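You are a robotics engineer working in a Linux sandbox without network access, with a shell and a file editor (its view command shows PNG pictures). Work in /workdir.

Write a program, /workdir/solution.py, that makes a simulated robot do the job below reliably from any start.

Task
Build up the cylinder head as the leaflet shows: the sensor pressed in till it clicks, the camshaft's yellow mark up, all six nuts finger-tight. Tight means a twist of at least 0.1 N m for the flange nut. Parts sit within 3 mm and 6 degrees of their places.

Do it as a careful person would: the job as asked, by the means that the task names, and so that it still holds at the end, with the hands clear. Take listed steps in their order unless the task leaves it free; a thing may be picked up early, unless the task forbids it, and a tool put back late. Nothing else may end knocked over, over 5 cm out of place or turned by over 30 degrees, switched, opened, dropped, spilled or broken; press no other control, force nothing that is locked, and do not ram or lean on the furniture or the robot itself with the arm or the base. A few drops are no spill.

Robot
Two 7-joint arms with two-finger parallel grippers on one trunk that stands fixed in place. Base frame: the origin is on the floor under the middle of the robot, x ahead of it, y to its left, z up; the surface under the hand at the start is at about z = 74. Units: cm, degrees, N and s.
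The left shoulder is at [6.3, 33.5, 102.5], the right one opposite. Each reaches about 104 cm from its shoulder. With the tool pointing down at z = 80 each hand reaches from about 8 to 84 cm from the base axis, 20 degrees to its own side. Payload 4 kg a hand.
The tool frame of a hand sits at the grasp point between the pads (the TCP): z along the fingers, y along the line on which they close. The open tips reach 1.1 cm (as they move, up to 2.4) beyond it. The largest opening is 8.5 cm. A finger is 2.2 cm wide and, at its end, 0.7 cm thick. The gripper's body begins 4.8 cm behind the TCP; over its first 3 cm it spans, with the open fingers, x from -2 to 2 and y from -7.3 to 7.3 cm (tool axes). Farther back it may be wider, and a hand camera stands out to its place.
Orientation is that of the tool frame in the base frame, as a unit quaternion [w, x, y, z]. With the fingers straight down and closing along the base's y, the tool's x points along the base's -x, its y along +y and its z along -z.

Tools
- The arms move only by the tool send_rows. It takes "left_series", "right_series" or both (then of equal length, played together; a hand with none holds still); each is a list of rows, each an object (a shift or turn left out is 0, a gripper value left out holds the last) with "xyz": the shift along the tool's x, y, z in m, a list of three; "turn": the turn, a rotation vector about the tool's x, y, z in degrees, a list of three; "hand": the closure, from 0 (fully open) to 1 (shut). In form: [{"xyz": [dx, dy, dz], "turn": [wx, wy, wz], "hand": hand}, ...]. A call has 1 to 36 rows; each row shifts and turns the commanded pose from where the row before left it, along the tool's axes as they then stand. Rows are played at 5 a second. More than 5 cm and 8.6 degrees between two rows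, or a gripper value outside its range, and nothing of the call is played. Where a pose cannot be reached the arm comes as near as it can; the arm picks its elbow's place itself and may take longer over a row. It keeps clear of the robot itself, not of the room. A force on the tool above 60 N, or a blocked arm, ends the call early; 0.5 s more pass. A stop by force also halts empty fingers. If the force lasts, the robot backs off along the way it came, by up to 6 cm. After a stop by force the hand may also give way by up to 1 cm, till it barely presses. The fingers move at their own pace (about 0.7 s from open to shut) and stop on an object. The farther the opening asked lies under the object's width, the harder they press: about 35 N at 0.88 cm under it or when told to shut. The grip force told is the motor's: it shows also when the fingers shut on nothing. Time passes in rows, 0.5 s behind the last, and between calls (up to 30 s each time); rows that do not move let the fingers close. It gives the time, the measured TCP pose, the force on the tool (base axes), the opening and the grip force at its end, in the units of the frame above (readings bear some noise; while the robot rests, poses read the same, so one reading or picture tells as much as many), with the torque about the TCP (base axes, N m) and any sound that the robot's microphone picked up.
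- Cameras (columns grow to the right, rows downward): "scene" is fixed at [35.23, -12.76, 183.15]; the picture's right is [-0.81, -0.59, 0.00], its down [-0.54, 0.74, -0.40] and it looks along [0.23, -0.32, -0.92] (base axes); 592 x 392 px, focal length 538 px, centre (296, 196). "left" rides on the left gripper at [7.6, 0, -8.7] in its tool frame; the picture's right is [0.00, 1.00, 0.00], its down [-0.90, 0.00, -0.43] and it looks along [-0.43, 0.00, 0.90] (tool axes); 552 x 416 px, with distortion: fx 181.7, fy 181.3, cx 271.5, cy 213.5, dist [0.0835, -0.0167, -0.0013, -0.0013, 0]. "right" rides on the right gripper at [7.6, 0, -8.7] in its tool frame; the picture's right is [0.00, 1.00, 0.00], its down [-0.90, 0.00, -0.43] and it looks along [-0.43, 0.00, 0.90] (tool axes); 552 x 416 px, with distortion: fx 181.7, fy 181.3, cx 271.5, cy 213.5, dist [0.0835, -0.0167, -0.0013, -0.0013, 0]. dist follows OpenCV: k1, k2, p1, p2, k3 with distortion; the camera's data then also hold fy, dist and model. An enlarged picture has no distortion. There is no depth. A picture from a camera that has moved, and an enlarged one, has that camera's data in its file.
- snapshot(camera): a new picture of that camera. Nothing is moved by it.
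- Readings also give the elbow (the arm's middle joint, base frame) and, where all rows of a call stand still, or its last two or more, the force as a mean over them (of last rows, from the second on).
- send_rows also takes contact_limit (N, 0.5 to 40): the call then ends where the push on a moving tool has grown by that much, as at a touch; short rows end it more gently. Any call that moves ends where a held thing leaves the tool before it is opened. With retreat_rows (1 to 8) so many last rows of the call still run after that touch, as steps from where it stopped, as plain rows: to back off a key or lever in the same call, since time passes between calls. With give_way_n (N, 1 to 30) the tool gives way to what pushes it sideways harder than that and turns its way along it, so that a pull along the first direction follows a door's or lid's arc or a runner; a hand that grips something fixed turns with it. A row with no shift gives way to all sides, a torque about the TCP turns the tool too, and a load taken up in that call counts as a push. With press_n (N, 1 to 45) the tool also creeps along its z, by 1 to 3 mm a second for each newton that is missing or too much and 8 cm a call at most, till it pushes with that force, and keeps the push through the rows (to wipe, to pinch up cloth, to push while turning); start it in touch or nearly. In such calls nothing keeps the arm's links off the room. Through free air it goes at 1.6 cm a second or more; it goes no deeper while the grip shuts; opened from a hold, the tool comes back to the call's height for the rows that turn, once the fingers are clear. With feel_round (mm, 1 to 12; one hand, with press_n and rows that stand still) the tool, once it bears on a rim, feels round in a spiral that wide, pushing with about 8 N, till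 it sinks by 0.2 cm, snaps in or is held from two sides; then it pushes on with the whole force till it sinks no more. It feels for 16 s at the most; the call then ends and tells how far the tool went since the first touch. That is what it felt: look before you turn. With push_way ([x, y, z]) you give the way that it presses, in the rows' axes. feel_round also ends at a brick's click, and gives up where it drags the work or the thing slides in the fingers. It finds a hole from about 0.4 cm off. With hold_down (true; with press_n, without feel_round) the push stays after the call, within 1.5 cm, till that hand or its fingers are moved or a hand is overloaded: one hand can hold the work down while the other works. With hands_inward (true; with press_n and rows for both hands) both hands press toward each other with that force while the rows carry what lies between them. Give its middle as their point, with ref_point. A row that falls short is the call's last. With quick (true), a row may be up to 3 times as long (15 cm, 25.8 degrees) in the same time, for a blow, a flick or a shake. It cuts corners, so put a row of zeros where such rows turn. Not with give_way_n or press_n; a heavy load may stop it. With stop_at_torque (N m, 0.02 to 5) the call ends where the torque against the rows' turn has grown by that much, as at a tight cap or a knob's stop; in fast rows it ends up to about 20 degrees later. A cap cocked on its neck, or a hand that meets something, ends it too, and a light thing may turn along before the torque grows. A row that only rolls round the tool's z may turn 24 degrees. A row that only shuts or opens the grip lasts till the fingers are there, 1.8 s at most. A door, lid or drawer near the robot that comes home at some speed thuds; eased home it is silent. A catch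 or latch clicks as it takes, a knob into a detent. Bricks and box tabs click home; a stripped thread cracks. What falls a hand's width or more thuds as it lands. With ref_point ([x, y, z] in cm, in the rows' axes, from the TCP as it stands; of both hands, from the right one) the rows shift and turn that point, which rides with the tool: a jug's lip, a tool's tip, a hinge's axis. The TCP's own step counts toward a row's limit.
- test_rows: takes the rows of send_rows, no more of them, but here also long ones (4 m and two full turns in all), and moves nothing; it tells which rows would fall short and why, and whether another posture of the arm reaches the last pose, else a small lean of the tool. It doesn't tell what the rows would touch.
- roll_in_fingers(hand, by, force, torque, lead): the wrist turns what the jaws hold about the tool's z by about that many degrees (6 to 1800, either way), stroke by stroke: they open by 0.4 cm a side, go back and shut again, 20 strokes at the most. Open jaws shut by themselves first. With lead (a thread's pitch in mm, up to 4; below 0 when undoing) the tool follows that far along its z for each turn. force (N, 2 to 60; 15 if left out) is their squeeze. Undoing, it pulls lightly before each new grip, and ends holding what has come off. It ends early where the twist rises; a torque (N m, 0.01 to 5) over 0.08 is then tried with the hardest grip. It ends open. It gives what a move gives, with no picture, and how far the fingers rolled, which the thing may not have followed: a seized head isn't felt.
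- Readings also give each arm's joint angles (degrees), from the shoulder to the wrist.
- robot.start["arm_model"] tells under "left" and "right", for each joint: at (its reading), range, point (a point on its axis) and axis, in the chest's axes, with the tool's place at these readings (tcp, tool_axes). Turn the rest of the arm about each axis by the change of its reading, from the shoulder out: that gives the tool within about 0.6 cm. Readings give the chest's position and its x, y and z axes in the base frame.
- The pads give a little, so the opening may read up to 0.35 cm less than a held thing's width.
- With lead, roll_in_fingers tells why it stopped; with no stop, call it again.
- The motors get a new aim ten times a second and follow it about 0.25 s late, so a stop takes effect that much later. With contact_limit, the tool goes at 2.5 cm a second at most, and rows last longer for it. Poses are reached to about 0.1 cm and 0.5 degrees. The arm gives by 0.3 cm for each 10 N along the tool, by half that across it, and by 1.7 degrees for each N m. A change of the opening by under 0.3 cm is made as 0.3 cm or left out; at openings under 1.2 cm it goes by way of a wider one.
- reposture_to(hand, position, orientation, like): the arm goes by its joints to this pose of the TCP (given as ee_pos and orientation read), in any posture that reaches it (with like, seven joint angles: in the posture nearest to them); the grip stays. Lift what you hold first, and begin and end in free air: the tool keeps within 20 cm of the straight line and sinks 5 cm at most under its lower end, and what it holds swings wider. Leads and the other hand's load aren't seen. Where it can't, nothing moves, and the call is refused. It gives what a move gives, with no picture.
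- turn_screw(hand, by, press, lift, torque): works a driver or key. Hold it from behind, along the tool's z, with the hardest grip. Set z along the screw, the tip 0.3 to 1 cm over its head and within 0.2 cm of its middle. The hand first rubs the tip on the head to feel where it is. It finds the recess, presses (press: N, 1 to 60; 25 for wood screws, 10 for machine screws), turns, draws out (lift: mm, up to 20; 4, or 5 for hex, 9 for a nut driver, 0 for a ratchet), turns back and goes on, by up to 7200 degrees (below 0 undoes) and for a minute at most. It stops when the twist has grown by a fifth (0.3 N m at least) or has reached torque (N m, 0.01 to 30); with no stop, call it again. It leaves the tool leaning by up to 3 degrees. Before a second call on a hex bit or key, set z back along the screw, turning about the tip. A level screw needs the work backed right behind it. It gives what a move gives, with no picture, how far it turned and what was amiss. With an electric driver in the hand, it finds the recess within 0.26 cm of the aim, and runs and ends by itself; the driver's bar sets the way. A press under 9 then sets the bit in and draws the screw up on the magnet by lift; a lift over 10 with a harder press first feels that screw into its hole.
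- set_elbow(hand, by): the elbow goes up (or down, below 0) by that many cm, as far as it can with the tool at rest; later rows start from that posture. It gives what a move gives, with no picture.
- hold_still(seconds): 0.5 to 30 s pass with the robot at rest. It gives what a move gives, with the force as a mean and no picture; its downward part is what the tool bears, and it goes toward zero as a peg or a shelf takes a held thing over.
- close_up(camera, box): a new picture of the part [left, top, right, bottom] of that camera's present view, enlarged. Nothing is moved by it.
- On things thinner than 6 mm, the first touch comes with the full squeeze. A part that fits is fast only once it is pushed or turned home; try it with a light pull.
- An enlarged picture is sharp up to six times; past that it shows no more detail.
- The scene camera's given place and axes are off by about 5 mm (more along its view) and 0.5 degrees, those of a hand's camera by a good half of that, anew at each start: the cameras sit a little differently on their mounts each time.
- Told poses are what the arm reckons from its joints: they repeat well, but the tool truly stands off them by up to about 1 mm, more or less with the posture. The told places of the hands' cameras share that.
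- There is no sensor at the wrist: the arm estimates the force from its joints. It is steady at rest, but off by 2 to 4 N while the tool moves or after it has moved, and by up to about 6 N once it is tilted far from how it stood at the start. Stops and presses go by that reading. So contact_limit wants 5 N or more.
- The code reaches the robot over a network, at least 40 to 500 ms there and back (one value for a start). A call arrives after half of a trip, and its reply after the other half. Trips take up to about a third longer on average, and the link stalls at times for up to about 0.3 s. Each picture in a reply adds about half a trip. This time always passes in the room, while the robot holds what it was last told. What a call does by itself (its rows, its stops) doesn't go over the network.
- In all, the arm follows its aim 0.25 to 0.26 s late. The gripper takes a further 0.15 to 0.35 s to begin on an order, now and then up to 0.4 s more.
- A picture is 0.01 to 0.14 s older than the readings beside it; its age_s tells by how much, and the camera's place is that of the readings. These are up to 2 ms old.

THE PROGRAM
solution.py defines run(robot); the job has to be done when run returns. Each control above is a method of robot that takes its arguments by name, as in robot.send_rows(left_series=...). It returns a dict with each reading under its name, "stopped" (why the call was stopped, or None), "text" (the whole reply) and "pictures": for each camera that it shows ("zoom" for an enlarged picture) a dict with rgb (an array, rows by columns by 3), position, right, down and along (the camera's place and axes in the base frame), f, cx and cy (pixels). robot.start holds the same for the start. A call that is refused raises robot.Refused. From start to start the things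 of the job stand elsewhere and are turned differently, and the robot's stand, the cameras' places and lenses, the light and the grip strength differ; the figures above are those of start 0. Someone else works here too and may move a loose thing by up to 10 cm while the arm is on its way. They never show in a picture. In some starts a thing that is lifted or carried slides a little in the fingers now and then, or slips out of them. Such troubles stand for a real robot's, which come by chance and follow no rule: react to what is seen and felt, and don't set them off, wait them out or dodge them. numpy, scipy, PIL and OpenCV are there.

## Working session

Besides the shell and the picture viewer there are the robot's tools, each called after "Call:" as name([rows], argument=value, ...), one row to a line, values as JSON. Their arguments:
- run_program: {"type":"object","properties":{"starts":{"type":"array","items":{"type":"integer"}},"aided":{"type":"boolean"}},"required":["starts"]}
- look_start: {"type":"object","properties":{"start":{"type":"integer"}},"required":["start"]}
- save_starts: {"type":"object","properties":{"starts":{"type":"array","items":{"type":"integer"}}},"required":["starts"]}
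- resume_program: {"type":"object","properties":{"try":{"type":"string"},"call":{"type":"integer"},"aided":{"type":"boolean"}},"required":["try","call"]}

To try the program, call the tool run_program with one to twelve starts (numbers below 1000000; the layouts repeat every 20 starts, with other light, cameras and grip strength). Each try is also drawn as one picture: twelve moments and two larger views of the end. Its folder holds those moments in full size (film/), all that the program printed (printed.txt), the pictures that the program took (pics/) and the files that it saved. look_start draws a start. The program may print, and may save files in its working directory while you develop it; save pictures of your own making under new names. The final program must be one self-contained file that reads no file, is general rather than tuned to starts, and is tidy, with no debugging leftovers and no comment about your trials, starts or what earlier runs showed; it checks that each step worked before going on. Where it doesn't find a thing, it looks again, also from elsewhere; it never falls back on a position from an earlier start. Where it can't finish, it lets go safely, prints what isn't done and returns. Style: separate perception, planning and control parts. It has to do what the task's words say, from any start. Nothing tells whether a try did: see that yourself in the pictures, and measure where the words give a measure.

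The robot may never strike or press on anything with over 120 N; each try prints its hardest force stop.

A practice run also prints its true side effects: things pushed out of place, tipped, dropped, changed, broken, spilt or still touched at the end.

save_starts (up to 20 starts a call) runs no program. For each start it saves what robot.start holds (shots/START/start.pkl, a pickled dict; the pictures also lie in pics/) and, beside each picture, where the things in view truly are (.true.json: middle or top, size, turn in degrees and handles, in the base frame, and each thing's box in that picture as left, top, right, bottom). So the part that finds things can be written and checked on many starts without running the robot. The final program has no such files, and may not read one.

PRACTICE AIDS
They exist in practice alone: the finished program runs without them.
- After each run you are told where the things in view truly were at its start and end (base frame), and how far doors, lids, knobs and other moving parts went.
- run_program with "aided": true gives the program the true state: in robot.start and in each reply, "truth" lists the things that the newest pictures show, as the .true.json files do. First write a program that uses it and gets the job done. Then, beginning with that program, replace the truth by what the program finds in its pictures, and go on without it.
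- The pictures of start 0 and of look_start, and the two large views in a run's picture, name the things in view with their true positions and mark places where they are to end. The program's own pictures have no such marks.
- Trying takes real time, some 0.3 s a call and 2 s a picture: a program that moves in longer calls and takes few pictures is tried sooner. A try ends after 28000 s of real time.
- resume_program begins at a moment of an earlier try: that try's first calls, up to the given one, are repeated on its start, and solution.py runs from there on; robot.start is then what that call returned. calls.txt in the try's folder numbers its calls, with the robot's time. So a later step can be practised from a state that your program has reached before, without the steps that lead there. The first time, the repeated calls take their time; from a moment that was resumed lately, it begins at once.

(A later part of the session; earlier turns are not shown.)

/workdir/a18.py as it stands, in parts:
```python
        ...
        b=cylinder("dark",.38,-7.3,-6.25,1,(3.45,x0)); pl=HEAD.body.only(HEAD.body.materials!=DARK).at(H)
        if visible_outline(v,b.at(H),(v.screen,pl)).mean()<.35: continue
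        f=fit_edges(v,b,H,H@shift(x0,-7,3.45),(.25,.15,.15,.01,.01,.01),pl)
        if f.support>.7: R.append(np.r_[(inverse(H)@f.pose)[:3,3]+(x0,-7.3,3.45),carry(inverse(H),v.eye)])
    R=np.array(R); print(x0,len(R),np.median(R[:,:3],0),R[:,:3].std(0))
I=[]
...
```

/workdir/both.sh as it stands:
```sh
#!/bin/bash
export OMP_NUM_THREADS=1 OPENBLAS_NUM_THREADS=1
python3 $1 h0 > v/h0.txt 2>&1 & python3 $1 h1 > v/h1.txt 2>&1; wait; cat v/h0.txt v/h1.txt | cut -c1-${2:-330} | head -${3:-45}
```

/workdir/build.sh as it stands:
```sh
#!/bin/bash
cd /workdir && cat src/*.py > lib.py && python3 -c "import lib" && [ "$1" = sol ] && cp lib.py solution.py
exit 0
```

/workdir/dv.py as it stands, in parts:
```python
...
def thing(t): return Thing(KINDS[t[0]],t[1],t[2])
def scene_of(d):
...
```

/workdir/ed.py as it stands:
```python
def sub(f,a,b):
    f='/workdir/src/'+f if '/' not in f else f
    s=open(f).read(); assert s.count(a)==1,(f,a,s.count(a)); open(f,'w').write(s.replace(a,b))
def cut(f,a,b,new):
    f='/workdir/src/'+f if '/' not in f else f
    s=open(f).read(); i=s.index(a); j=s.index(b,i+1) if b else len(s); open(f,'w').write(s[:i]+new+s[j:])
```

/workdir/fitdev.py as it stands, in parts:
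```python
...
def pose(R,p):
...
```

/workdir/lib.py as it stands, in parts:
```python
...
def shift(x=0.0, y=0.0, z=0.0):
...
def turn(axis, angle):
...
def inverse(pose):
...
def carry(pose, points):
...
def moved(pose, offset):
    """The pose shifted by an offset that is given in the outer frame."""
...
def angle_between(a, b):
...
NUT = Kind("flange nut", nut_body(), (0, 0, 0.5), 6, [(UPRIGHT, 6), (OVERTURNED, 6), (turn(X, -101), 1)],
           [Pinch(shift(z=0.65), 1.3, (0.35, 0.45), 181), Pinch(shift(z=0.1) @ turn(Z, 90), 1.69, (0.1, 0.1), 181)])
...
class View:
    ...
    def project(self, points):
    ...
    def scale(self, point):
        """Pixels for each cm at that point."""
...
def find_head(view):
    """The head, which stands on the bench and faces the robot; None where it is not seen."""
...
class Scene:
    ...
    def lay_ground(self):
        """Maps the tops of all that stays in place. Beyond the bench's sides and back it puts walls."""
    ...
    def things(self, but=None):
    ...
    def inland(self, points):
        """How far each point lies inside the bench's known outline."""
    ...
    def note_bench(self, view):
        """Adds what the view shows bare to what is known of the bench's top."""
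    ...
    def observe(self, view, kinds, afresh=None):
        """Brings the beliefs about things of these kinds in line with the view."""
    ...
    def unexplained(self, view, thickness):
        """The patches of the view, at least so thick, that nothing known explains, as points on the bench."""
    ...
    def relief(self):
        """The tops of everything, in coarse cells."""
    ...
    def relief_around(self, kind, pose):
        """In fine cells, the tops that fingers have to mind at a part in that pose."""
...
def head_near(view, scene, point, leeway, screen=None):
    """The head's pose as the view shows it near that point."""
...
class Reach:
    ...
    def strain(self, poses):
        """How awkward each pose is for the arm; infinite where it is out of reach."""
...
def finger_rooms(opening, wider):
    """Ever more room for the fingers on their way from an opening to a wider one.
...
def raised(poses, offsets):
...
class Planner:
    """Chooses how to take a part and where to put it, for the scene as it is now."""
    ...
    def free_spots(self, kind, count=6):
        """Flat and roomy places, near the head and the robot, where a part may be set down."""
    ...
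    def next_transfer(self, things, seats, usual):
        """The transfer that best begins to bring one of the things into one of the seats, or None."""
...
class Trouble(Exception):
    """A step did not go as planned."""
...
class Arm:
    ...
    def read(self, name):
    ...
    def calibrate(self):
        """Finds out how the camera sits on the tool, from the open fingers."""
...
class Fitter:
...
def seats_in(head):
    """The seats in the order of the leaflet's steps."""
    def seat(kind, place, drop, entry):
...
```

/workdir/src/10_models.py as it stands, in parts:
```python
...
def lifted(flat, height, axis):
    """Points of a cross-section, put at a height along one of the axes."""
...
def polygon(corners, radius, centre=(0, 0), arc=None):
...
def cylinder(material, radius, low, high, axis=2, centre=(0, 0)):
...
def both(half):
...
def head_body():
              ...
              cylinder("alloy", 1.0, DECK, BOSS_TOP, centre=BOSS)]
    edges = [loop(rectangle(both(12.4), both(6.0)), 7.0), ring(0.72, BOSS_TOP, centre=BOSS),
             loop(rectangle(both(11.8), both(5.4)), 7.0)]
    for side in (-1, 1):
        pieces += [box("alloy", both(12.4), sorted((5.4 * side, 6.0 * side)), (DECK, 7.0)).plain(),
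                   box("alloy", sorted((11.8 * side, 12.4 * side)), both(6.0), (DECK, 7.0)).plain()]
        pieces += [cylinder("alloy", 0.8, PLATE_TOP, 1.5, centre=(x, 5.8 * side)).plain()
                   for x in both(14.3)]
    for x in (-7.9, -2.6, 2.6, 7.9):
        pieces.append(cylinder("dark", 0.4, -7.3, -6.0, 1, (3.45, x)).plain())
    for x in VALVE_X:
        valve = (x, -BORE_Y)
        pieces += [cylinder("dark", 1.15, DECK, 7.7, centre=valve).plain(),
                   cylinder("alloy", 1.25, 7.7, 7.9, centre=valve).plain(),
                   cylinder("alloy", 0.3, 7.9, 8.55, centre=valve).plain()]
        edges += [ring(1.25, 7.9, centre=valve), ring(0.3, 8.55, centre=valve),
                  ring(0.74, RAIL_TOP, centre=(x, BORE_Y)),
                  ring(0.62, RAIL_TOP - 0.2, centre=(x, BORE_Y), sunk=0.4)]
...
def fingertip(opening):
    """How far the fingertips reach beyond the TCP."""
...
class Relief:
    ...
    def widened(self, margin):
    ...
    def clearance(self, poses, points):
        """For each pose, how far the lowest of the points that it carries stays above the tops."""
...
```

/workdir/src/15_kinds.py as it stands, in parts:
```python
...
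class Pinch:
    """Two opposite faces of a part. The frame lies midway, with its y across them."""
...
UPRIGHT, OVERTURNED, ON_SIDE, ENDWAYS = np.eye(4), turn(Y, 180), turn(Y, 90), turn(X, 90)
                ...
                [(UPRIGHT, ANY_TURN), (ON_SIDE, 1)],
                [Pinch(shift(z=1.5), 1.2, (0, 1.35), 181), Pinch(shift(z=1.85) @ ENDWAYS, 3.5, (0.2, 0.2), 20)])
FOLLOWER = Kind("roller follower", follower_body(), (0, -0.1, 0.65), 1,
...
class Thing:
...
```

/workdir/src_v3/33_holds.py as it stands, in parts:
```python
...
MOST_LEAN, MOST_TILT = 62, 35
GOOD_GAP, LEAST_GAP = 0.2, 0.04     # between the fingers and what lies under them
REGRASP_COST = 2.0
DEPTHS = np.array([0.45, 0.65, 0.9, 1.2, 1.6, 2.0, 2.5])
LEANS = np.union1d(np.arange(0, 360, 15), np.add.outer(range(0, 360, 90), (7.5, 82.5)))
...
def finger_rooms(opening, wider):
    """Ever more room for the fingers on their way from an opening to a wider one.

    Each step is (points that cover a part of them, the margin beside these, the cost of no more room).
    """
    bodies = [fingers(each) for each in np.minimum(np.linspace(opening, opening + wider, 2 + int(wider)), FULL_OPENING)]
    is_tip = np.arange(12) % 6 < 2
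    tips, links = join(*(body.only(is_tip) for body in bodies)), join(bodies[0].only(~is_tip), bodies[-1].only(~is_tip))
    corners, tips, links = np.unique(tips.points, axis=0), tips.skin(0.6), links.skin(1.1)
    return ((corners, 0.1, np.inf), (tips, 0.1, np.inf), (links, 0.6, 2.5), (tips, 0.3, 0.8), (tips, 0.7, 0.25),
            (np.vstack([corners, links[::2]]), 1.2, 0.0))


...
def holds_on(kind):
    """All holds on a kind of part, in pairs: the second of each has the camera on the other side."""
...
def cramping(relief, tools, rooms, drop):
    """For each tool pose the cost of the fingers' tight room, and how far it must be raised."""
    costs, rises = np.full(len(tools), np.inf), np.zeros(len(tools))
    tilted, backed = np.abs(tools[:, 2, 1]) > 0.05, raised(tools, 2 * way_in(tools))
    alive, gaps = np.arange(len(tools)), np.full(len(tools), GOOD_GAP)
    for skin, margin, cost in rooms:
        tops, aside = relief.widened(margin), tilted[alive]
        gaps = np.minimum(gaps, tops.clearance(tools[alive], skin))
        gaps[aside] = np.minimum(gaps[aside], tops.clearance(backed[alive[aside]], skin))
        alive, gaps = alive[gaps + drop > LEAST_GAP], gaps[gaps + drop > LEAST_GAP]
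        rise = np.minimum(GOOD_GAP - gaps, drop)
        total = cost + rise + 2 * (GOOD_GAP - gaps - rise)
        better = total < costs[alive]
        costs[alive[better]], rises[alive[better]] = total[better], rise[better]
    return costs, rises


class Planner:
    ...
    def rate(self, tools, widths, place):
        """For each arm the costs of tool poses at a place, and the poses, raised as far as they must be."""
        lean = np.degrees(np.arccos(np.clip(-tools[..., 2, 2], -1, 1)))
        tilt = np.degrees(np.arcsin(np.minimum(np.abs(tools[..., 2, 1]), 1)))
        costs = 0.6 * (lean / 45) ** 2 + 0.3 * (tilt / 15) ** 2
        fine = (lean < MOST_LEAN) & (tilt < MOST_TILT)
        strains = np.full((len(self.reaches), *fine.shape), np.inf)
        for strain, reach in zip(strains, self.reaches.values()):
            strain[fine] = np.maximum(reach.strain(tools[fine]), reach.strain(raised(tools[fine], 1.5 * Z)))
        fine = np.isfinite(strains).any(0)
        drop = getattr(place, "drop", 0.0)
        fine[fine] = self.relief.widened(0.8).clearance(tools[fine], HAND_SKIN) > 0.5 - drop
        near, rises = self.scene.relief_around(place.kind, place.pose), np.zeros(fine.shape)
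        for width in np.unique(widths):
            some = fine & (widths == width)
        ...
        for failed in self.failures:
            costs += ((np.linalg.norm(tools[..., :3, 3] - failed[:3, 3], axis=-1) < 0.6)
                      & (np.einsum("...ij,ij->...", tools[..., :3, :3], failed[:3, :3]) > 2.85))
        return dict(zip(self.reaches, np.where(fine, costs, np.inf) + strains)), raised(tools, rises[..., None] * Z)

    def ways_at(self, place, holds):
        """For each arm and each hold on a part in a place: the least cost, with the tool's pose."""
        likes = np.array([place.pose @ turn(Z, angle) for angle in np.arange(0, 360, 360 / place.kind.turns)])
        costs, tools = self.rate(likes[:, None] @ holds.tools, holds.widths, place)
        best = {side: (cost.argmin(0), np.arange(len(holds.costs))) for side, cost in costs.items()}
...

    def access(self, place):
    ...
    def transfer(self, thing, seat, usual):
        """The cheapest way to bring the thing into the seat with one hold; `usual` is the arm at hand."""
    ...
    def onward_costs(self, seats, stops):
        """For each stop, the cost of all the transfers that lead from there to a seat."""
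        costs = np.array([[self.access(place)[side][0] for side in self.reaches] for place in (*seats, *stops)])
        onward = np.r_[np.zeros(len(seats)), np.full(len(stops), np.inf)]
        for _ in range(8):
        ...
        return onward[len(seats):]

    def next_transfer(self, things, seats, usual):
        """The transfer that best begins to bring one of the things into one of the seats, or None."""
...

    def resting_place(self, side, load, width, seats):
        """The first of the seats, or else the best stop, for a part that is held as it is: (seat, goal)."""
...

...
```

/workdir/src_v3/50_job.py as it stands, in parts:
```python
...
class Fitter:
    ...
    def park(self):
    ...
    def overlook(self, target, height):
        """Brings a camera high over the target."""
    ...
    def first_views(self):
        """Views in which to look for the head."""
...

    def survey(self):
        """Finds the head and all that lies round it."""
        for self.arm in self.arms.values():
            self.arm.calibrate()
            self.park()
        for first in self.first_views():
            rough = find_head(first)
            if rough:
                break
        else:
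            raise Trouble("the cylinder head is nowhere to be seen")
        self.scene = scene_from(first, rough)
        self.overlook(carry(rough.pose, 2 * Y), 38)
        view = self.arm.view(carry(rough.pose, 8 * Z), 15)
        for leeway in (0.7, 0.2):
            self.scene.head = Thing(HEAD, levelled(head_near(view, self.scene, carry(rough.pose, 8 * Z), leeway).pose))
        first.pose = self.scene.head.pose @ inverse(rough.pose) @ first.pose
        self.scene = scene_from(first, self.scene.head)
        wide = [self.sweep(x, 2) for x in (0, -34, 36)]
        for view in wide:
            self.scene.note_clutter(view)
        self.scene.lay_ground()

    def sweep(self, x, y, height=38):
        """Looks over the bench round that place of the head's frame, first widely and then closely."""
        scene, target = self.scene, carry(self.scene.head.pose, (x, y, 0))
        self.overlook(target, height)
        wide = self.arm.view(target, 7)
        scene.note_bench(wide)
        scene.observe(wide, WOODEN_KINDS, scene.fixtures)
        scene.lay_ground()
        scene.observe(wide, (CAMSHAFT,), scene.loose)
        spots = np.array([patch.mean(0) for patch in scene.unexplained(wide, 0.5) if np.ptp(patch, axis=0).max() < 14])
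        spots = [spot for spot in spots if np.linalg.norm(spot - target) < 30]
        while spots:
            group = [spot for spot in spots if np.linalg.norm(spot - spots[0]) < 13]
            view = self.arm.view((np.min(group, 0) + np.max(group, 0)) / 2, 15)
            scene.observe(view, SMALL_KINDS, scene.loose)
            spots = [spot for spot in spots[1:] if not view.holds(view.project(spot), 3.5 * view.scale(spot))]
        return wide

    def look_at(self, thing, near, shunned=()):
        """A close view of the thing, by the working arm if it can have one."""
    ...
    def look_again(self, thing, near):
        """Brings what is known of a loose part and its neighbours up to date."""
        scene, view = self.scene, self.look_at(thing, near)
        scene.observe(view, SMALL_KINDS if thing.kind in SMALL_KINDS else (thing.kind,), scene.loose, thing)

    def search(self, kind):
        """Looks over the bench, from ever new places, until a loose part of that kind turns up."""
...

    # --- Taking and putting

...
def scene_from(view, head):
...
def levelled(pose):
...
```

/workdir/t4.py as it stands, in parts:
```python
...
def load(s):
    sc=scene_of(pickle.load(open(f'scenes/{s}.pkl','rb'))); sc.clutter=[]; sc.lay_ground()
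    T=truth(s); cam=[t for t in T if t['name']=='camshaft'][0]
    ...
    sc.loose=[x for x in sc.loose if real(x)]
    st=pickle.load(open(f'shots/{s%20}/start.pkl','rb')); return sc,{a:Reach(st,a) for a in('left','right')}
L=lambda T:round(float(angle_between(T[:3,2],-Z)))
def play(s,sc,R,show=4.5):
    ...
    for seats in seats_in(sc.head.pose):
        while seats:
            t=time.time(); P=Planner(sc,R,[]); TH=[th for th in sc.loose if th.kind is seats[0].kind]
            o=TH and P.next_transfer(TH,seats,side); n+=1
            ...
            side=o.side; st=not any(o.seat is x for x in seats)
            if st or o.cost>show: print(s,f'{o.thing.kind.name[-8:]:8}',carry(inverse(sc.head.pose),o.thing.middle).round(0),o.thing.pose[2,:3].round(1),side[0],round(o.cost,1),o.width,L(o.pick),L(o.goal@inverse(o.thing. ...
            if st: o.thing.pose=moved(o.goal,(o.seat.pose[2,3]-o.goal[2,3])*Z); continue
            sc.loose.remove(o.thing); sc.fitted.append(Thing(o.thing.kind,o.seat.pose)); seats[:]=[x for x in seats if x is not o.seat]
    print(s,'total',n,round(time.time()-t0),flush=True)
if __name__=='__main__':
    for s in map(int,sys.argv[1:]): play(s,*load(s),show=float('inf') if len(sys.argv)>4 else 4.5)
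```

View /workdir/v/a.png

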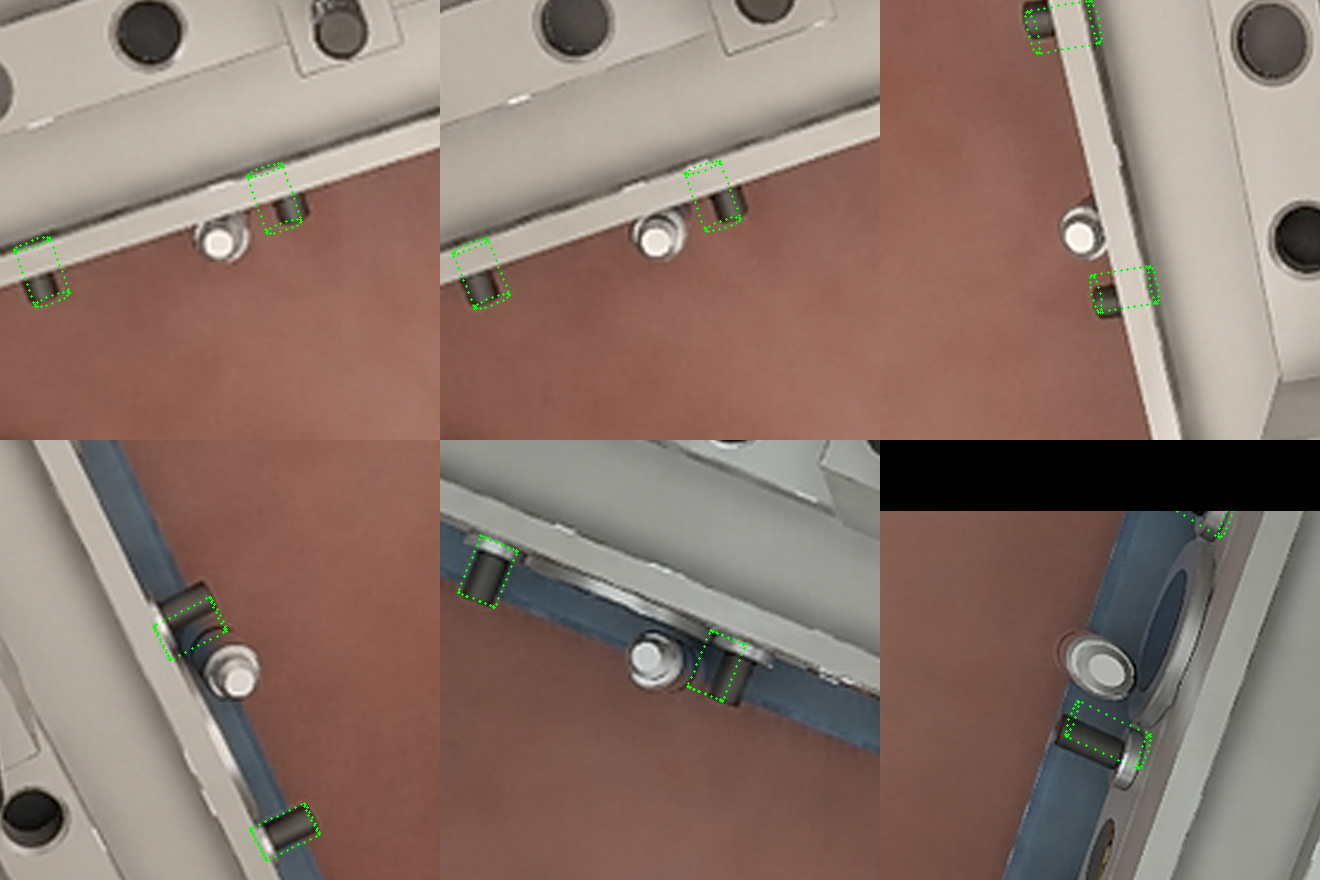

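```bash
cd /workdir && export OMP_NUM_THREADS=1 OPENBLAS_NUM_THREADS=1 && sed -i 's/f.support>.7/f.support>.5/; s/mean()<.35/mean()<.25/; s/R=np.array(R); print/R=np.array(R+[np.full(6,np.nan)]*(not R)); print/; s/(.25,.15,.15,/(.25,.1,.1,/' a18.py && python3 a18.py
```

```text
-7.8 14 [-8.01 -7.27  3.45] [0.06 0.02 0.  ]
-2.1 10 [-2.29 -7.28  3.44] [0.06 0.03 0.01]
2.1 14 [ 2.28 -7.29  3.45] [0.06 0.03 0.01]
7.8 14 [ 7.98 -7.28  3.45] [0.06 0.04 0.01]Traceback (most recent call last):
  File "/workdir/a18.py", line 26, in <module>
    mont(I,'v/a.png',2,1)
    ~~~~^^^^^^^^^^^^^^^^^
  File "/workdir/mont.py", line 5, in mont
    w=int(max(i.width for i in ims)*scale); h=int(max(i.height for i in ims)*scale)
          ~~~^^^^^^^^^^^^^^^^^^^^^^
ValueError: max() iterable argument is empty
```

View /workdir/v/a.png

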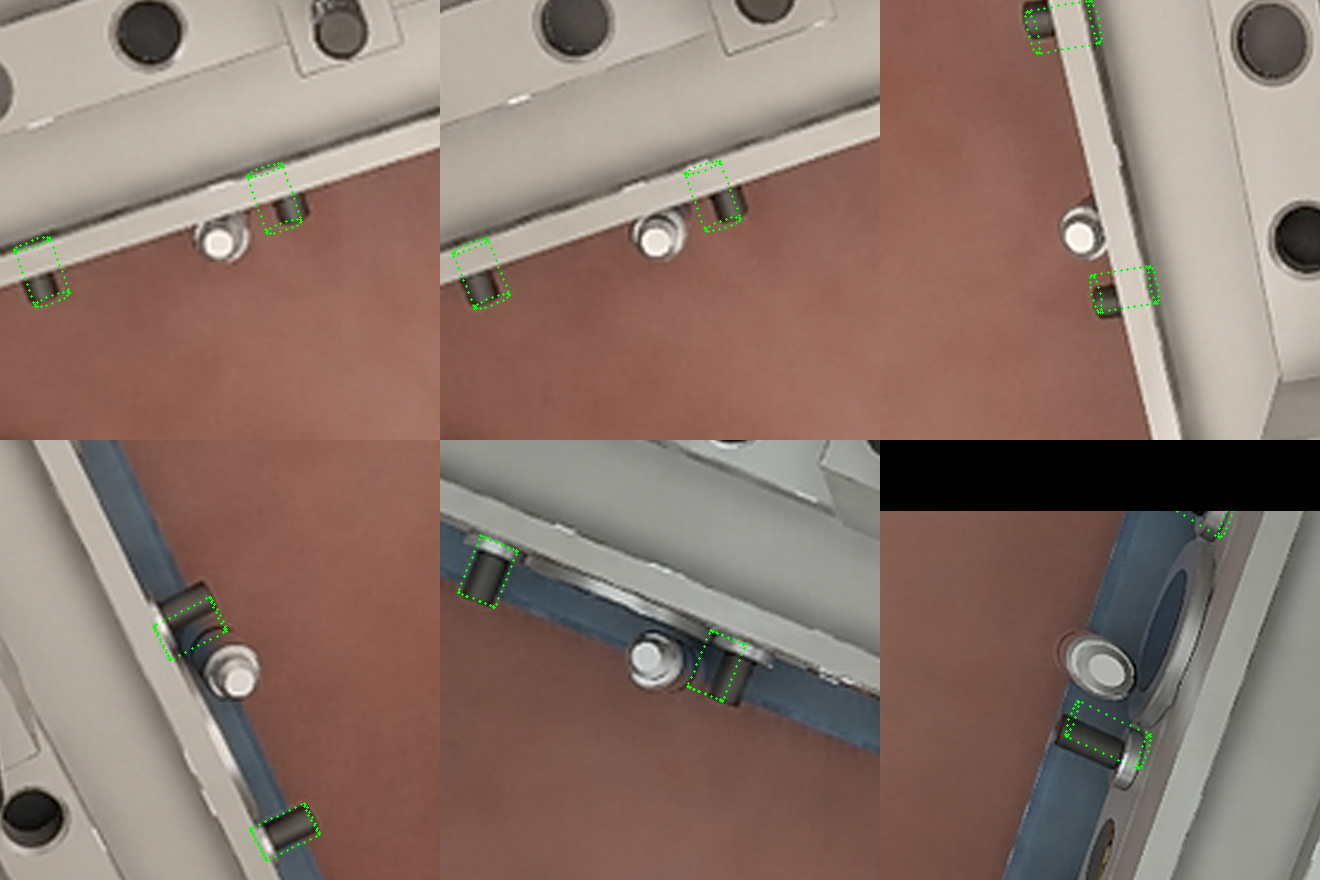

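```bash
cd /workdir && export OMP_NUM_THREADS=1 OPENBLAS_NUM_THREADS=1 && python3 - <<'E'
from ed import *
sub('10_models.py','''    for x in (-7.9, -2.6, 2.6, 7.9):
        pieces.append(cylinder("dark", 0.4,''','''    for x in (*both(8.0), *both(2.25)):
        pieces.append(cylinder("dark", 0.38,''')
sub('15_kinds.py','''                [Pinch(shift(z=1.5), 1.2, (0, 1.35), 181), Pinch(shift(z=1.85) @ ENDWAYS, 3.5, (0.2, 0.2), 20)])''',
'''                [Pinch(shift(z=1.5), 1.2, (0, 1.35), 181), Pinch(shift(z=3.16), 0.9, (0, 0.26), 181),
                 Pinch(shift(z=1.85) @ ENDWAYS, 3.5, (0.2, 0.2), 20)])''')
sub('33_holds.py','DEPTHS = np.array([0.45, 0.65,','DEPTHS = np.array([0.34, 0.48, 0.65,')
sub('33_holds.py','''    return ((corners, 0.1, np.inf), (tips, 0.1, np.inf), (links, 0.6, 2.5), (tips, 0.3, 0.8), (tips, 0.7, 0.25),
            (np.vstack([corners, links[::2]]), 1.2, 0.0))''','''    return ((corners, 0.1, np.inf), (tips, 0.1, np.inf), (links, 0.3, 4.0), (links, 0.6, 2.5), (tips, 0.3, 0.8),
            (tips, 0.7, 0.25), (np.vstack([corners, links[::2]]), 1.2, 0.0))''')
cut('33_holds.py','        costs = np.array([[self.access(place)[side][0]','    def next_transfer','''        putting, taking = (np.array([[self.access(place)[side][0] for side in self.reaches] for place in places])
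                           for places in ((*seats, *stops), [Thing(stop.kind, stop.pose) for stop in stops]))
        onward = np.r_[np.zeros(len(seats)), np.full(len(stops), np.inf)]
        for _ in range(8):
            rest_of_way = holds_on(seats[0].kind).costs + (putting + onward[:, None, None]).min(0)
            onward[len(seats):] = REGRASP_COST + (taking + rest_of_way).min((1, 2))
        return onward[len(seats):]

''')
E
./build.sh; python3 - <<'E'
s=open('t4.py').read()
a=s.index("    sc=scene_of("); b=s.index("    st=pickle.load")
s=s[:a]+"    sc=scene_of(pickle.load(open(f'scenes/n{s}.pkl','rb')))\n"+s[b:]
s=s.replace("        while seats:\n","        for _ in range(len(seats)+5):\n            if not seats: break\n").replace("o.thing.pose=moved(o.goal,(o.seat.pose[2,3]-o.goal[2,3])*Z)","o.thing.pose=o.seat.pose")
s=s[:s.index("if __name__")]+'''if __name__=='__main__':
    for s in ([0,1,2,6,7,8,9,10,11,12,13,14,15,16,17,18,19][int(sys.argv[1][1:])::2] if sys.argv[1][0]=='h' else map(int,sys.argv[1:])): play(s,*load(s),show=6)
'''
s=s.replace("if st or o.cost>show: print","if o.cost>show: print").replace("    print(s,'total',n,round(time.time()-t0),flush=True)\n","").replace("carry(inverse(sc.head.pose),o.thing.middle).round(0),o.thing.pose[2,:3].round(1)","carry(inverse(sc.head.pose),o.thing.middle).round().astype(int).tolist(),L(o.thing.pose@turn(X,180))")
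open('t4.py','w').write(s)
E
time ./both.sh t4.py 130 50
```

```text
0 sensor   [-12, -11, 1] 90 r 6.5 1.9 8 8 10s stop
2 adjuster [-18, -1, 1] 90 l 7.1 1.2 30 60 1s stop
2 sensor   [-7, -10, 1] 90 l 8.6 5.2 15 8 9s stop
7 missing roller follower []
7 sensor   [-26, -14, 1] 90 l 6.3 1.9 15 15 9s stop
11 missing camshaft []
11 NONE flange nut [(array([ 9.6, 11. ,  0.5]), array([-0.,  0.,  1.]))]
13 follower [-6, -9, 1] 90 l 8.9 5.9 30 60 5s stop
13 sensor   [-22, 17, 1] 90 l 8.6 1.9 15 15 9s stop
13 missing flange nut []
15 NONE roller follower [(array([-2.4, 10.7,  0.7]), array([-0., -0.,  1.]))]
15 sensor   [-16, 14, 1] 90 l 8.1 1.9 15 15 9s stop
17 adjuster [-18, -7, 1] 90 l 9.4 1.2 0 0 10s stop
17 adjuster [11, -12, 1] 90 r 6.2 1.2 45 45 1s 
19 missing lash adjuster []
1 adjuster [-16, -9, 1] 90 r 8.5 1.2 45 45 1s stop
1 sensor   [-19, 10, 1] 90 l 8.7 1.9 7 8 9s stop
6 follower [-18, -2, 1] 90 l 7.6 5.9 30 60 5s stop
6 sensor   [-7, 12, 1] 90 l 8.0 1.9 8 8 9s stop
8 sensor   [-3, 12, 1] 90 r 6.4 1.9 0 0 9s stop
10 sensor   [-15, 11, 1] 90 r 6.2 1.9 0 0 9s stop
12 follower [-16, -9, 1] 90 r 8.4 5.9 30 60 5s stop
12 sensor   [-16, -1, 2] 90 l 6.7 1.9 49 45 1s 
14 sensor   [-45, 6, 1] 90 r 7.6 5.2 23 0 9s stop
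16 NONE lash adjuster [(array([-4. , -7. ,  2.4]), array([-0., -0.,  1.]))]
16 sensor   [-12, -14, 1] 90 r 7.0 1.9 60 30 1s stop
18 missing lash adjuster []
18 sensor   [-42, -5, 1] 90 l 6.8 1.9 30 60 1s stop
18 camshaft [2, 17, 2] 13 r 6.2 1.9 20 7 3s stop
real	2m46.320s
user	4m56.322s
sys	0m5.716s
```

```bash
cd /workdir && export OMP_NUM_THREADS=1 OPENBLAS_NUM_THREADS=1 && cat > a13.py <<'E'
from t4 import *
def why(sc,R,t):
    P=Planner(sc,R,[]); h=holds_on(t.kind); k=t.kind
    tools=np.vstack([t.pose@turn(Z,a)@h.tools for a in np.arange(0,360,360/k.turns)]); W=np.tile(h.widths,k.turns)
    lean=angle_between(tools[:,:3,2],-Z); tilt=np.degrees(np.arcsin(np.abs(tools[:,2,1]).clip(0,1))); ok=(lean<62)&(tilt<35); near=sc.relief_around(k,t.pose)
    print(k.name,t.middle)
    for s,r in R.items():
        f=ok&np.isfinite(r.strain(tools))&np.isfinite(r.strain(raised(tools,1.5*Z)))
        for w in np.unique(W[f]):
            g=f&(W==w); C=np.array([P.relief.widened(.8).clearance(tools[g],HAND_SKIN)-.5]+[near.widened(m).clearance(tools[g],sk) for sk,m,_ in finger_rooms(w,.7)[:3]]).T
            b=C.min(1).argmax(); print('  ',s,w,g.sum(),'leans',sorted(set(lean[g].round().astype(int).tolist())),'best',C[b],lean[g][b].round(),'hand ok',(C[:,0]>0).sum())
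if __name__=='__main__':
  for s,q in((11,(9.6,11,.5)),(15,(-2.4,10.7,.7)),(16,(-4,-7,2.4))):
    sc,R=load(s); why(sc,R,min(sc.loose,key=lambda t:np.linalg.norm(carry(inverse(sc.head.pose),t.middle)-q)))
E
python3 a13.py | head -30
```

```text
flange nut [76.97 -8.19 74.5 ]
   left 1.3 88 leans [30, 45] best [-1.03  0.49  0.49 -2.68] 30.0 hand ok 0
   left 1.7 124 leans [30, 45, 60] best [-2.81 -0.86 -0.86 -3.47] 45.0 hand ok 0
   right 1.3 190 leans [7, 15, 30, 45] best [1.95 0.75 0.75 4.41] 7.0 hand ok 74
   right 1.7 438 leans [7, 15, 30, 45, 60] best [ 0.27 -0.2  -0.2   3.44] 7.0 hand ok 41
roller follower [76.63  3.89 74.65]
   left 1.4 592 leans [8, 15, 30, 45, 60] best [ 2.14  0.71  0.71 -0.13] 15.0 hand ok 105
   left 5.9 378 leans [7, 15, 30, 45] best [ 0.37 -0.08 -0.08  2.4 ] 15.0 hand ok 2
   right 5.9 106 leans [15, 30] best [-2.18  0.33  0.33  2.81] 15.0 hand ok 0
lash adjuster [34.3  49.12 76.4 ]
   left 0.9 167 leans [0, 7, 8, 60] best [ 3.63  0.04 -0.    0.72] 7.0 hand ok 84
   left 1.2 3891 leans [0, 7, 8, 15, 30, 45, 60] best [ 3.05 -0.54 -0.58  0.14] 7.0 hand ok 927
   right 0.9 2 leans [60] best [ 1.01 -1.43 -2.38  4.88] 60.0 hand ok 2
   right 1.2 636 leans [30, 45, 60] best [ 2.71 -0.5  -0.88  3.88] 45.0 hand ok 530
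```

```bash
cd /workdir && export OMP_NUM_THREADS=1 OPENBLAS_NUM_THREADS=1 && python3 - <<'E'
from ed import *
sub('33_holds.py','GOOD_GAP, LEAST_GAP = 0.2, 0.04     # between','GOOD_GAP, LEAST_GAP = 0.2, -0.08    # between')
sub('33_holds.py','total = cost + rise + 2 * (GOOD_GAP - gaps - rise)','total = cost + rise + 2 * (GOOD_GAP - gaps - rise) + 30 * np.maximum(0.05 - gaps - rise, 0)')
sub('33_holds.py','''        likes = np.array([place.pose @ turn(Z, angle) for angle in np.arange(0, 360, 360 / place.kind.turns)])
''','''        turns = 24 if place.kind is NUT and getattr(place, "entry", 0) else place.kind.turns
        likes = np.array([place.pose @ turn(Z, angle) for angle in np.arange(0, 360, 360 / turns)])
''')
sub('33_holds.py','''    def resting_place(''','''    def shove(self, thing):
        """How to push a part that cannot be taken to where it can: the arm, the tool's first pose and the push."""
        kind, skin, holds = thing.kind, thing.skin, holds_on(thing.kind)
        near, options = self.scene.relief_around(kind, thing.pose), [(np.inf, None)]
        tools = np.array([turn(Z, bearing) @ turn(Y, 180 - lean) @ turn(Z, roll) @ shift(z=-fingertip(0))
                          for lean in (0, 10, 22, 36) for bearing in range(0, 360, 30 if lean else 360) for roll in range(0, 360, 30)])
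        tips = finger_rooms(0.0, 0.0)[1][0] @ tools[:, :3, :3].mT + tools[:, None, :3, 3]
        lifts = skin[:, 2].min() + 0.3 - tips[..., 2].min(1)
        low = tips[..., 2] + lifts[:, None] < skin[:, 2].max() + 0.2
        for way, length in product(lifted(polygon(18, 1.0), 0, 2), (2.5, 5.0, 9.0)):
            steps = np.outer(np.linspace(0, 1, 2 + int(length)), length * way)
            landing = Thing(kind, moved(thing.pose, steps[-1]))
            gaps = near.clearance(raised(np.array([thing.pose] * len(steps)), steps), kind.skin)
            if gaps.min() < -0.15 or self.scene.inland(landing.middle) < 3:
                continue
            landing.pose = moved(landing.pose, -gaps[-1] * Z)
            taking = min((holds.costs + costs).min() for costs, _ in self.access(landing).values())
            if taking + 0.2 * length < min(cost for cost, _ in options):
                offsets = skin - thing.middle
                behind = (np.where(low, tips @ way, -np.inf).max(1) + 0.4
                          - (offsets @ way)[np.abs(offsets @ np.cross(Z, way)) < 1.8].min())
                starts = raised(tools, thing.middle * [1, 1, 0] + np.outer(lifts, Z) - np.outer(behind, way))
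                along = np.array([raised(starts, step) for step in (*steps[::2], steps[-1] + 0.4 * way)])
                for side, costs in self.rate(along, 0.0, thing)[0].items():
                    options.append((costs.max(0).min() + taking + 0.2 * length,
                                    (side, starts[costs.max(0).argmin()], (length + 0.4) * way)))
        return min(options, key=lambda option: option[0])[1]

    def resting_place(''')
E
./build.sh; python3 -c "import numpy; print(numpy.__version__)"; cat > a19.py <<'E'
from a13 import *
for s,q in((11,(9.6,11,.5)),(15,(-2.4,10.7,.7)),(16,(-4,-7,2.4))):
    sc,R=load(s); t=min(sc.loose,key=lambda t:np.linalg.norm(carry(inverse(sc.head.pose),t.middle)-q)); P=Planner(sc,R,[])
    seats=[x for st in seats_in(sc.head.pose) for x in st if x.kind is t.kind]
    print(s,[round(float(P.transfer(t,x,'left').cost),1) for x in seats],[{a:round(float(c.min()),1) for a,(c,_) in P.access(x).items()} for x in seats])
    t0=time.time(); r=P.shove(t); print('  shove',r and (r[0],carry(inverse(sc.head.pose),carry(r[1],fingertip(0)*Z)),L(r[1]),sc.head.pose[:3,:3].T@r[2]),round(time.time()-t0))
E
python3 a19.py
```

```text
2.3.5
11 [2.1, inf, 1.8, 1.8, 1.8, 1.8] [{'left': 0.0, 'right': 0.0}, {'left': 0.0, 'right': 0.1}, {'left': 0.0, 'right': 0.0}, {'left': 0.0, 'right': 0.0}, {'left': 0.0, 'right': 0.0}, {'left': 0.1, 'right': 0.0}]
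  shove ('right', array([ 6.92, 10.5 ,  0.5 ]), 10, array([5.32, 0.95, 0.  ])) 2
15 [7.9, inf, 7.8, inf] [{'left': 0.0, 'right': 0.1}, {'left': 0.0, 'right': 0.0}, {'left': 0.0, 'right': 0.0}, {'left': 0.0, 'right': 0.0}]
  shove None 2
16 [7.7, 7.6, 7.7, 7.6] [{'left': 0.0, 'right': 1.6}, {'left': 0.0, 'right': 2.6}, {'left': 0.0, 'right': 1.9}, {'left': 0.0, 'right': 1.7}]
  shove None 2
```

```bash
cd /workdir && export OMP_NUM_THREADS=1 OPENBLAS_NUM_THREADS=1 && cat > a20.py <<'E'
from a13 import *
sc,R=load(11); P=Planner(sc,R,[]); print([carry(inverse(sc.head.pose),p).round(0).tolist() for p in P.free_spots(NUT)])
t=min(sc.loose,key=lambda t:np.linalg.norm(carry(inverse(sc.head.pose),t.middle)-(9.6,11,.5)))
seats=seats_in(sc.head.pose)[5]; o=P.next_transfer([t],seats[1:2],'left'); print(o and o.cost)
sc,R=load(15); P=Planner(sc,R,[]); t=min(sc.loose,key=lambda t:np.linalg.norm(carry(inverse(sc.head.pose),t.middle)-(-2.4,10.7,.7)))
rate=P.rate
def r2(tools,w,pl):
    r=rate(tools,w,pl)
    if np.ndim(w)==0: print('push',carry(inverse(sc.head.pose),tools[-1,0,:3,3]).round(1),{k:np.isfinite(c).sum(1).tolist() for k,c in r[0].items()})
    return r
P.rate=r2; P.shove(t)
E
python3 a20.py | head -30
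```

```text
[[-25.0, -6.0, 1.0], [15.0, -12.0, 0.0], [38.0, -0.0, 0.0], [-43.0, 0.0, 0.0], [-43.0, -10.0, 0.0], [43.0, -12.0, 0.0]]
4.9197333261987275
push [-2.4 10.8  2.7] {'left': [0, 2, 6], 'right': [0, 0, 0]}
push [-2.4 13.3  2.7] {'left': [0, 2, 11, 14, 8], 'right': [0, 0, 1, 3, 6]}
push [-2.4 17.3  2.7] {'left': [0, 2, 12, 8, 21, 35, 37], 'right': [0, 0, 1, 6, 10, 15, 14]}
push [-2.6 11.1  2.7] {'left': [0, 3, 13], 'right': [0, 0, 1]}
push [-3.4 13.5  2.7] {'left': [0, 3, 17, 18, 16], 'right': [0, 0, 1, 8, 14]}
push [-4.8 17.2  2.7] {'left': [0, 3, 16, 16, 30, 39, 47], 'right': [0, 0, 2, 14, 14, 10, 15]}
push [-2.2 10.5  2.7] {'left': [0, 1, 6], 'right': [0, 0, 0]}
push [-3.8 12.4  2.7] {'left': [0, 1, 9, 13, 23], 'right': [0, 0, 1, 3, 4]}
push [-6.4 15.4  2.7] {'left': [0, 1, 13, 23, 27, 29, 37], 'right': [0, 0, 1, 4, 3, 7, 7]}
push [-1.2 10.   2.7] {'left': [0, 1, 2], 'right': [0, 0, 0]}
push [-3.4 11.2  2.7] {'left': [0, 1, 4, 14, 17], 'right': [0, 0, 0, 1, 0]}
push [-6.8 13.2  2.7] {'left': [0, 1, 4, 17, 24, 35, 32], 'right': [0, 0, 0, 0, 3, 3, 3]}
push [-0.7 10.4  2.7] {'left': [0, 2, 3], 'right': [3, 0, 0]}
push [-3.1 10.8  2.7] {'left': [0, 2, 5, 9, 11], 'right': [3, 0, 0, 0, 0]}
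push [-7.1 11.5  2.7] {'left': [0, 2, 6, 11, 19, 28, 31], 'right': [3, 0, 0, 0, 0, 2, 2]}
push [-3.1 10.6  2.7] {'left': [1, 7, 9, 8, 7], 'right': [6, 3, 0, 0, 0]}
push [-7.   9.9  2.7] {'left': [1, 7, 8, 7, 7, 8, 8], 'right': [6, 3, 0, 0, 0, 0, 0]}
push [2.1 9.9 2.7] {'left': [31, 23, 16, 6, 3, 0, 0], 'right': [2, 0, 0, 0, 0, 0, 3]}
push [ 2.  11.5  2.7] {'left': [8, 8, 8, 9, 6, 4, 4], 'right': [0, 0, 0, 0, 3, 3, 5]}
push [-2.1 10.9  2.7] {'left': [0, 2, 5, 11, 10], 'right': [0, 0, 0, 0, 0]}
push [ 1.4 12.9  2.7] {'left': [0, 2, 5, 10, 9, 5, 5], 'right': [0, 0, 0, 0, 2, 3, 5]}
push [-3.6  9.3  2.7] {'left': [0, 0, 4], 'right': [0, 0, 0]}
push [-2.  11.2  2.7] {'left': [0, 0, 4, 10, 14], 'right': [0, 0, 0, 0, 2]}
push [ 0.6 14.3  2.7] {'left': [0, 1, 4, 14, 5, 13, 16], 'right': [0, 0, 0, 2, 4, 13, 15]}
push [-1.9 12.1  2.7] {'left': [0, 1, 5, 14, 17], 'right': [0, 0, 0, 2, 3]}
push [-0.5 15.9  2.7] {'left': [0, 1, 7, 17, 15, 31, 34], 'right': [0, 0, 0, 3, 12, 22, 24]}
```

```bash
cd /workdir && export OMP_NUM_THREADS=1 OPENBLAS_NUM_THREADS=1 && python3 - <<'E'
from ed import *
sub('33_holds.py','for lean in (0, 10, 22, 36) for bearing in range(0, 360, 30 if lean else 360) for roll in range(0, 360, 30)])','for lean in (0, 6, 12, 20, 30) for bearing in range(0, 360, 20 if lean else 360) for roll in range(0, 360, 20)])')
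sub('33_holds.py','@ tools[:, :3, :3].mT +','@ tools[:, :3, :3].transpose(0, 2, 1) +')
sub('33_holds.py','''            costs += ((np.linalg.norm(tools[..., :3, 3] - failed[:3, 3], axis=-1) < 0.6)
                      & (np.einsum''','''            costs += 1.5 * ((np.linalg.norm(tools[..., :3, 3] - failed[:3, 3], axis=-1) < 0.8)
                            & (np.einsum''')

# --- job
cut('50_job.py','    def survey(self):','    def look_at(','''    def survey(self):
        """Finds the head, first roughly and then from close by."""
        for self.arm in self.arms.values():
            self.park()
            self.arm.calibrate()
        for first in self.first_views():
            rough = find_head(first)
            if rough:
                self.scene, top = scene_from(first, rough), carry(rough.pose, 8 * Z)
                self.overlook(carry(rough.pose, 2 * Y), 38)
                view = self.arm.view(top, 14)
                for leeway in (1.5, 0.7, 0.2):
                    fit = head_near(view, self.scene, top, leeway)
                    self.scene.head = Thing(HEAD, levelled(fit.pose))
                if fit.support > GOOD_SUPPORT:
                    first.pose = self.scene.head.pose @ inverse(rough.pose) @ first.pose
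                    self.scene = scene_from(first, self.scene.head)
                    return
        raise Trouble("the cylinder head is nowhere to be seen")

    def sweep(self, place):
        """Looks over the bench round that place for the large things. It gives close views of all else."""
        scene, closer = self.scene, []
        self.overlook(place, 36)
        wide = self.arm.view(place, 7)
        scene.note_bench(wide)
        scene.observe(wide, WOODEN_KINDS)
        scene.lay_ground()
        scene.observe(wide, (CAMSHAFT,))
        spots = [patch.mean(0) for patch in scene.unexplained(wide, 0.5) if np.ptp(patch, axis=0).max() < 14]
        spots = [spot for spot in spots if np.linalg.norm(spot - place) < 30]
        while spots:
            group = [spot for spot in spots if np.linalg.norm(spot - spots[0]) < 13]
            view = self.arm.view((np.min(group, 0) + np.max(group, 0)) / 2, 15)
            closer.append(view)
            spots = [spot for spot in spots[1:] if not view.holds(view.project(spot), 3.5 * view.scale(spot))]
        return wide, closer

    def search(self, seats, *first):
        """Looks over the bench, from ever new places, till it knows of a part for each of the seats."""
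        scene, wides, pending = self.scene, [], []
        places = [*first, *carry(scene.head.pose, lifted(SEARCH_PLACES, 0, 2))]
        for place in places:
            wide, closer = self.sweep(place)
            wides, pending = wides + [wide], pending + closer
            if len(wides) == len(places) or all(map(scene.one, (CAMSHAFT, *WOODEN_KINDS))):
                while pending:
                    scene.observe(pending.pop(0), SMALL_KINDS)
                if not scene.lacks(seats):
                    break
        return wides

''')
sub('50_job.py','''        scene, view = self.scene, self.look_at(thing, near)
        scene.observe(view, SMALL_KINDS if thing.kind in SMALL_KINDS else (thing.kind,), scene.loose, thing)
''','''        self.scene.observe(self.look_at(thing, near), SMALL_KINDS if thing.kind in SMALL_KINDS else (thing.kind,), thing)
''')
cut('50_job.py','    def search(self, kind):','    # --- Taking and putting','')
E
grep -n "def look_again" -A8 src/50_job.py
```

```text
131:    def look_again(self, thing, near):
132-        """Brings what is known of a loose part and its neighbours up to date."""
133-        self.scene.observe(self.look_at(thing, near), SMALL_KINDS if thing.kind in SMALL_KINDS else (thing.kind,), thing)
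134-
135-    # --- Taking and putting
136-
137-    def choose(self, seats):
138-        """The next transfer, planned on a fresh look at its part."""
139-        kind, seen = seats[0].kind, []
```

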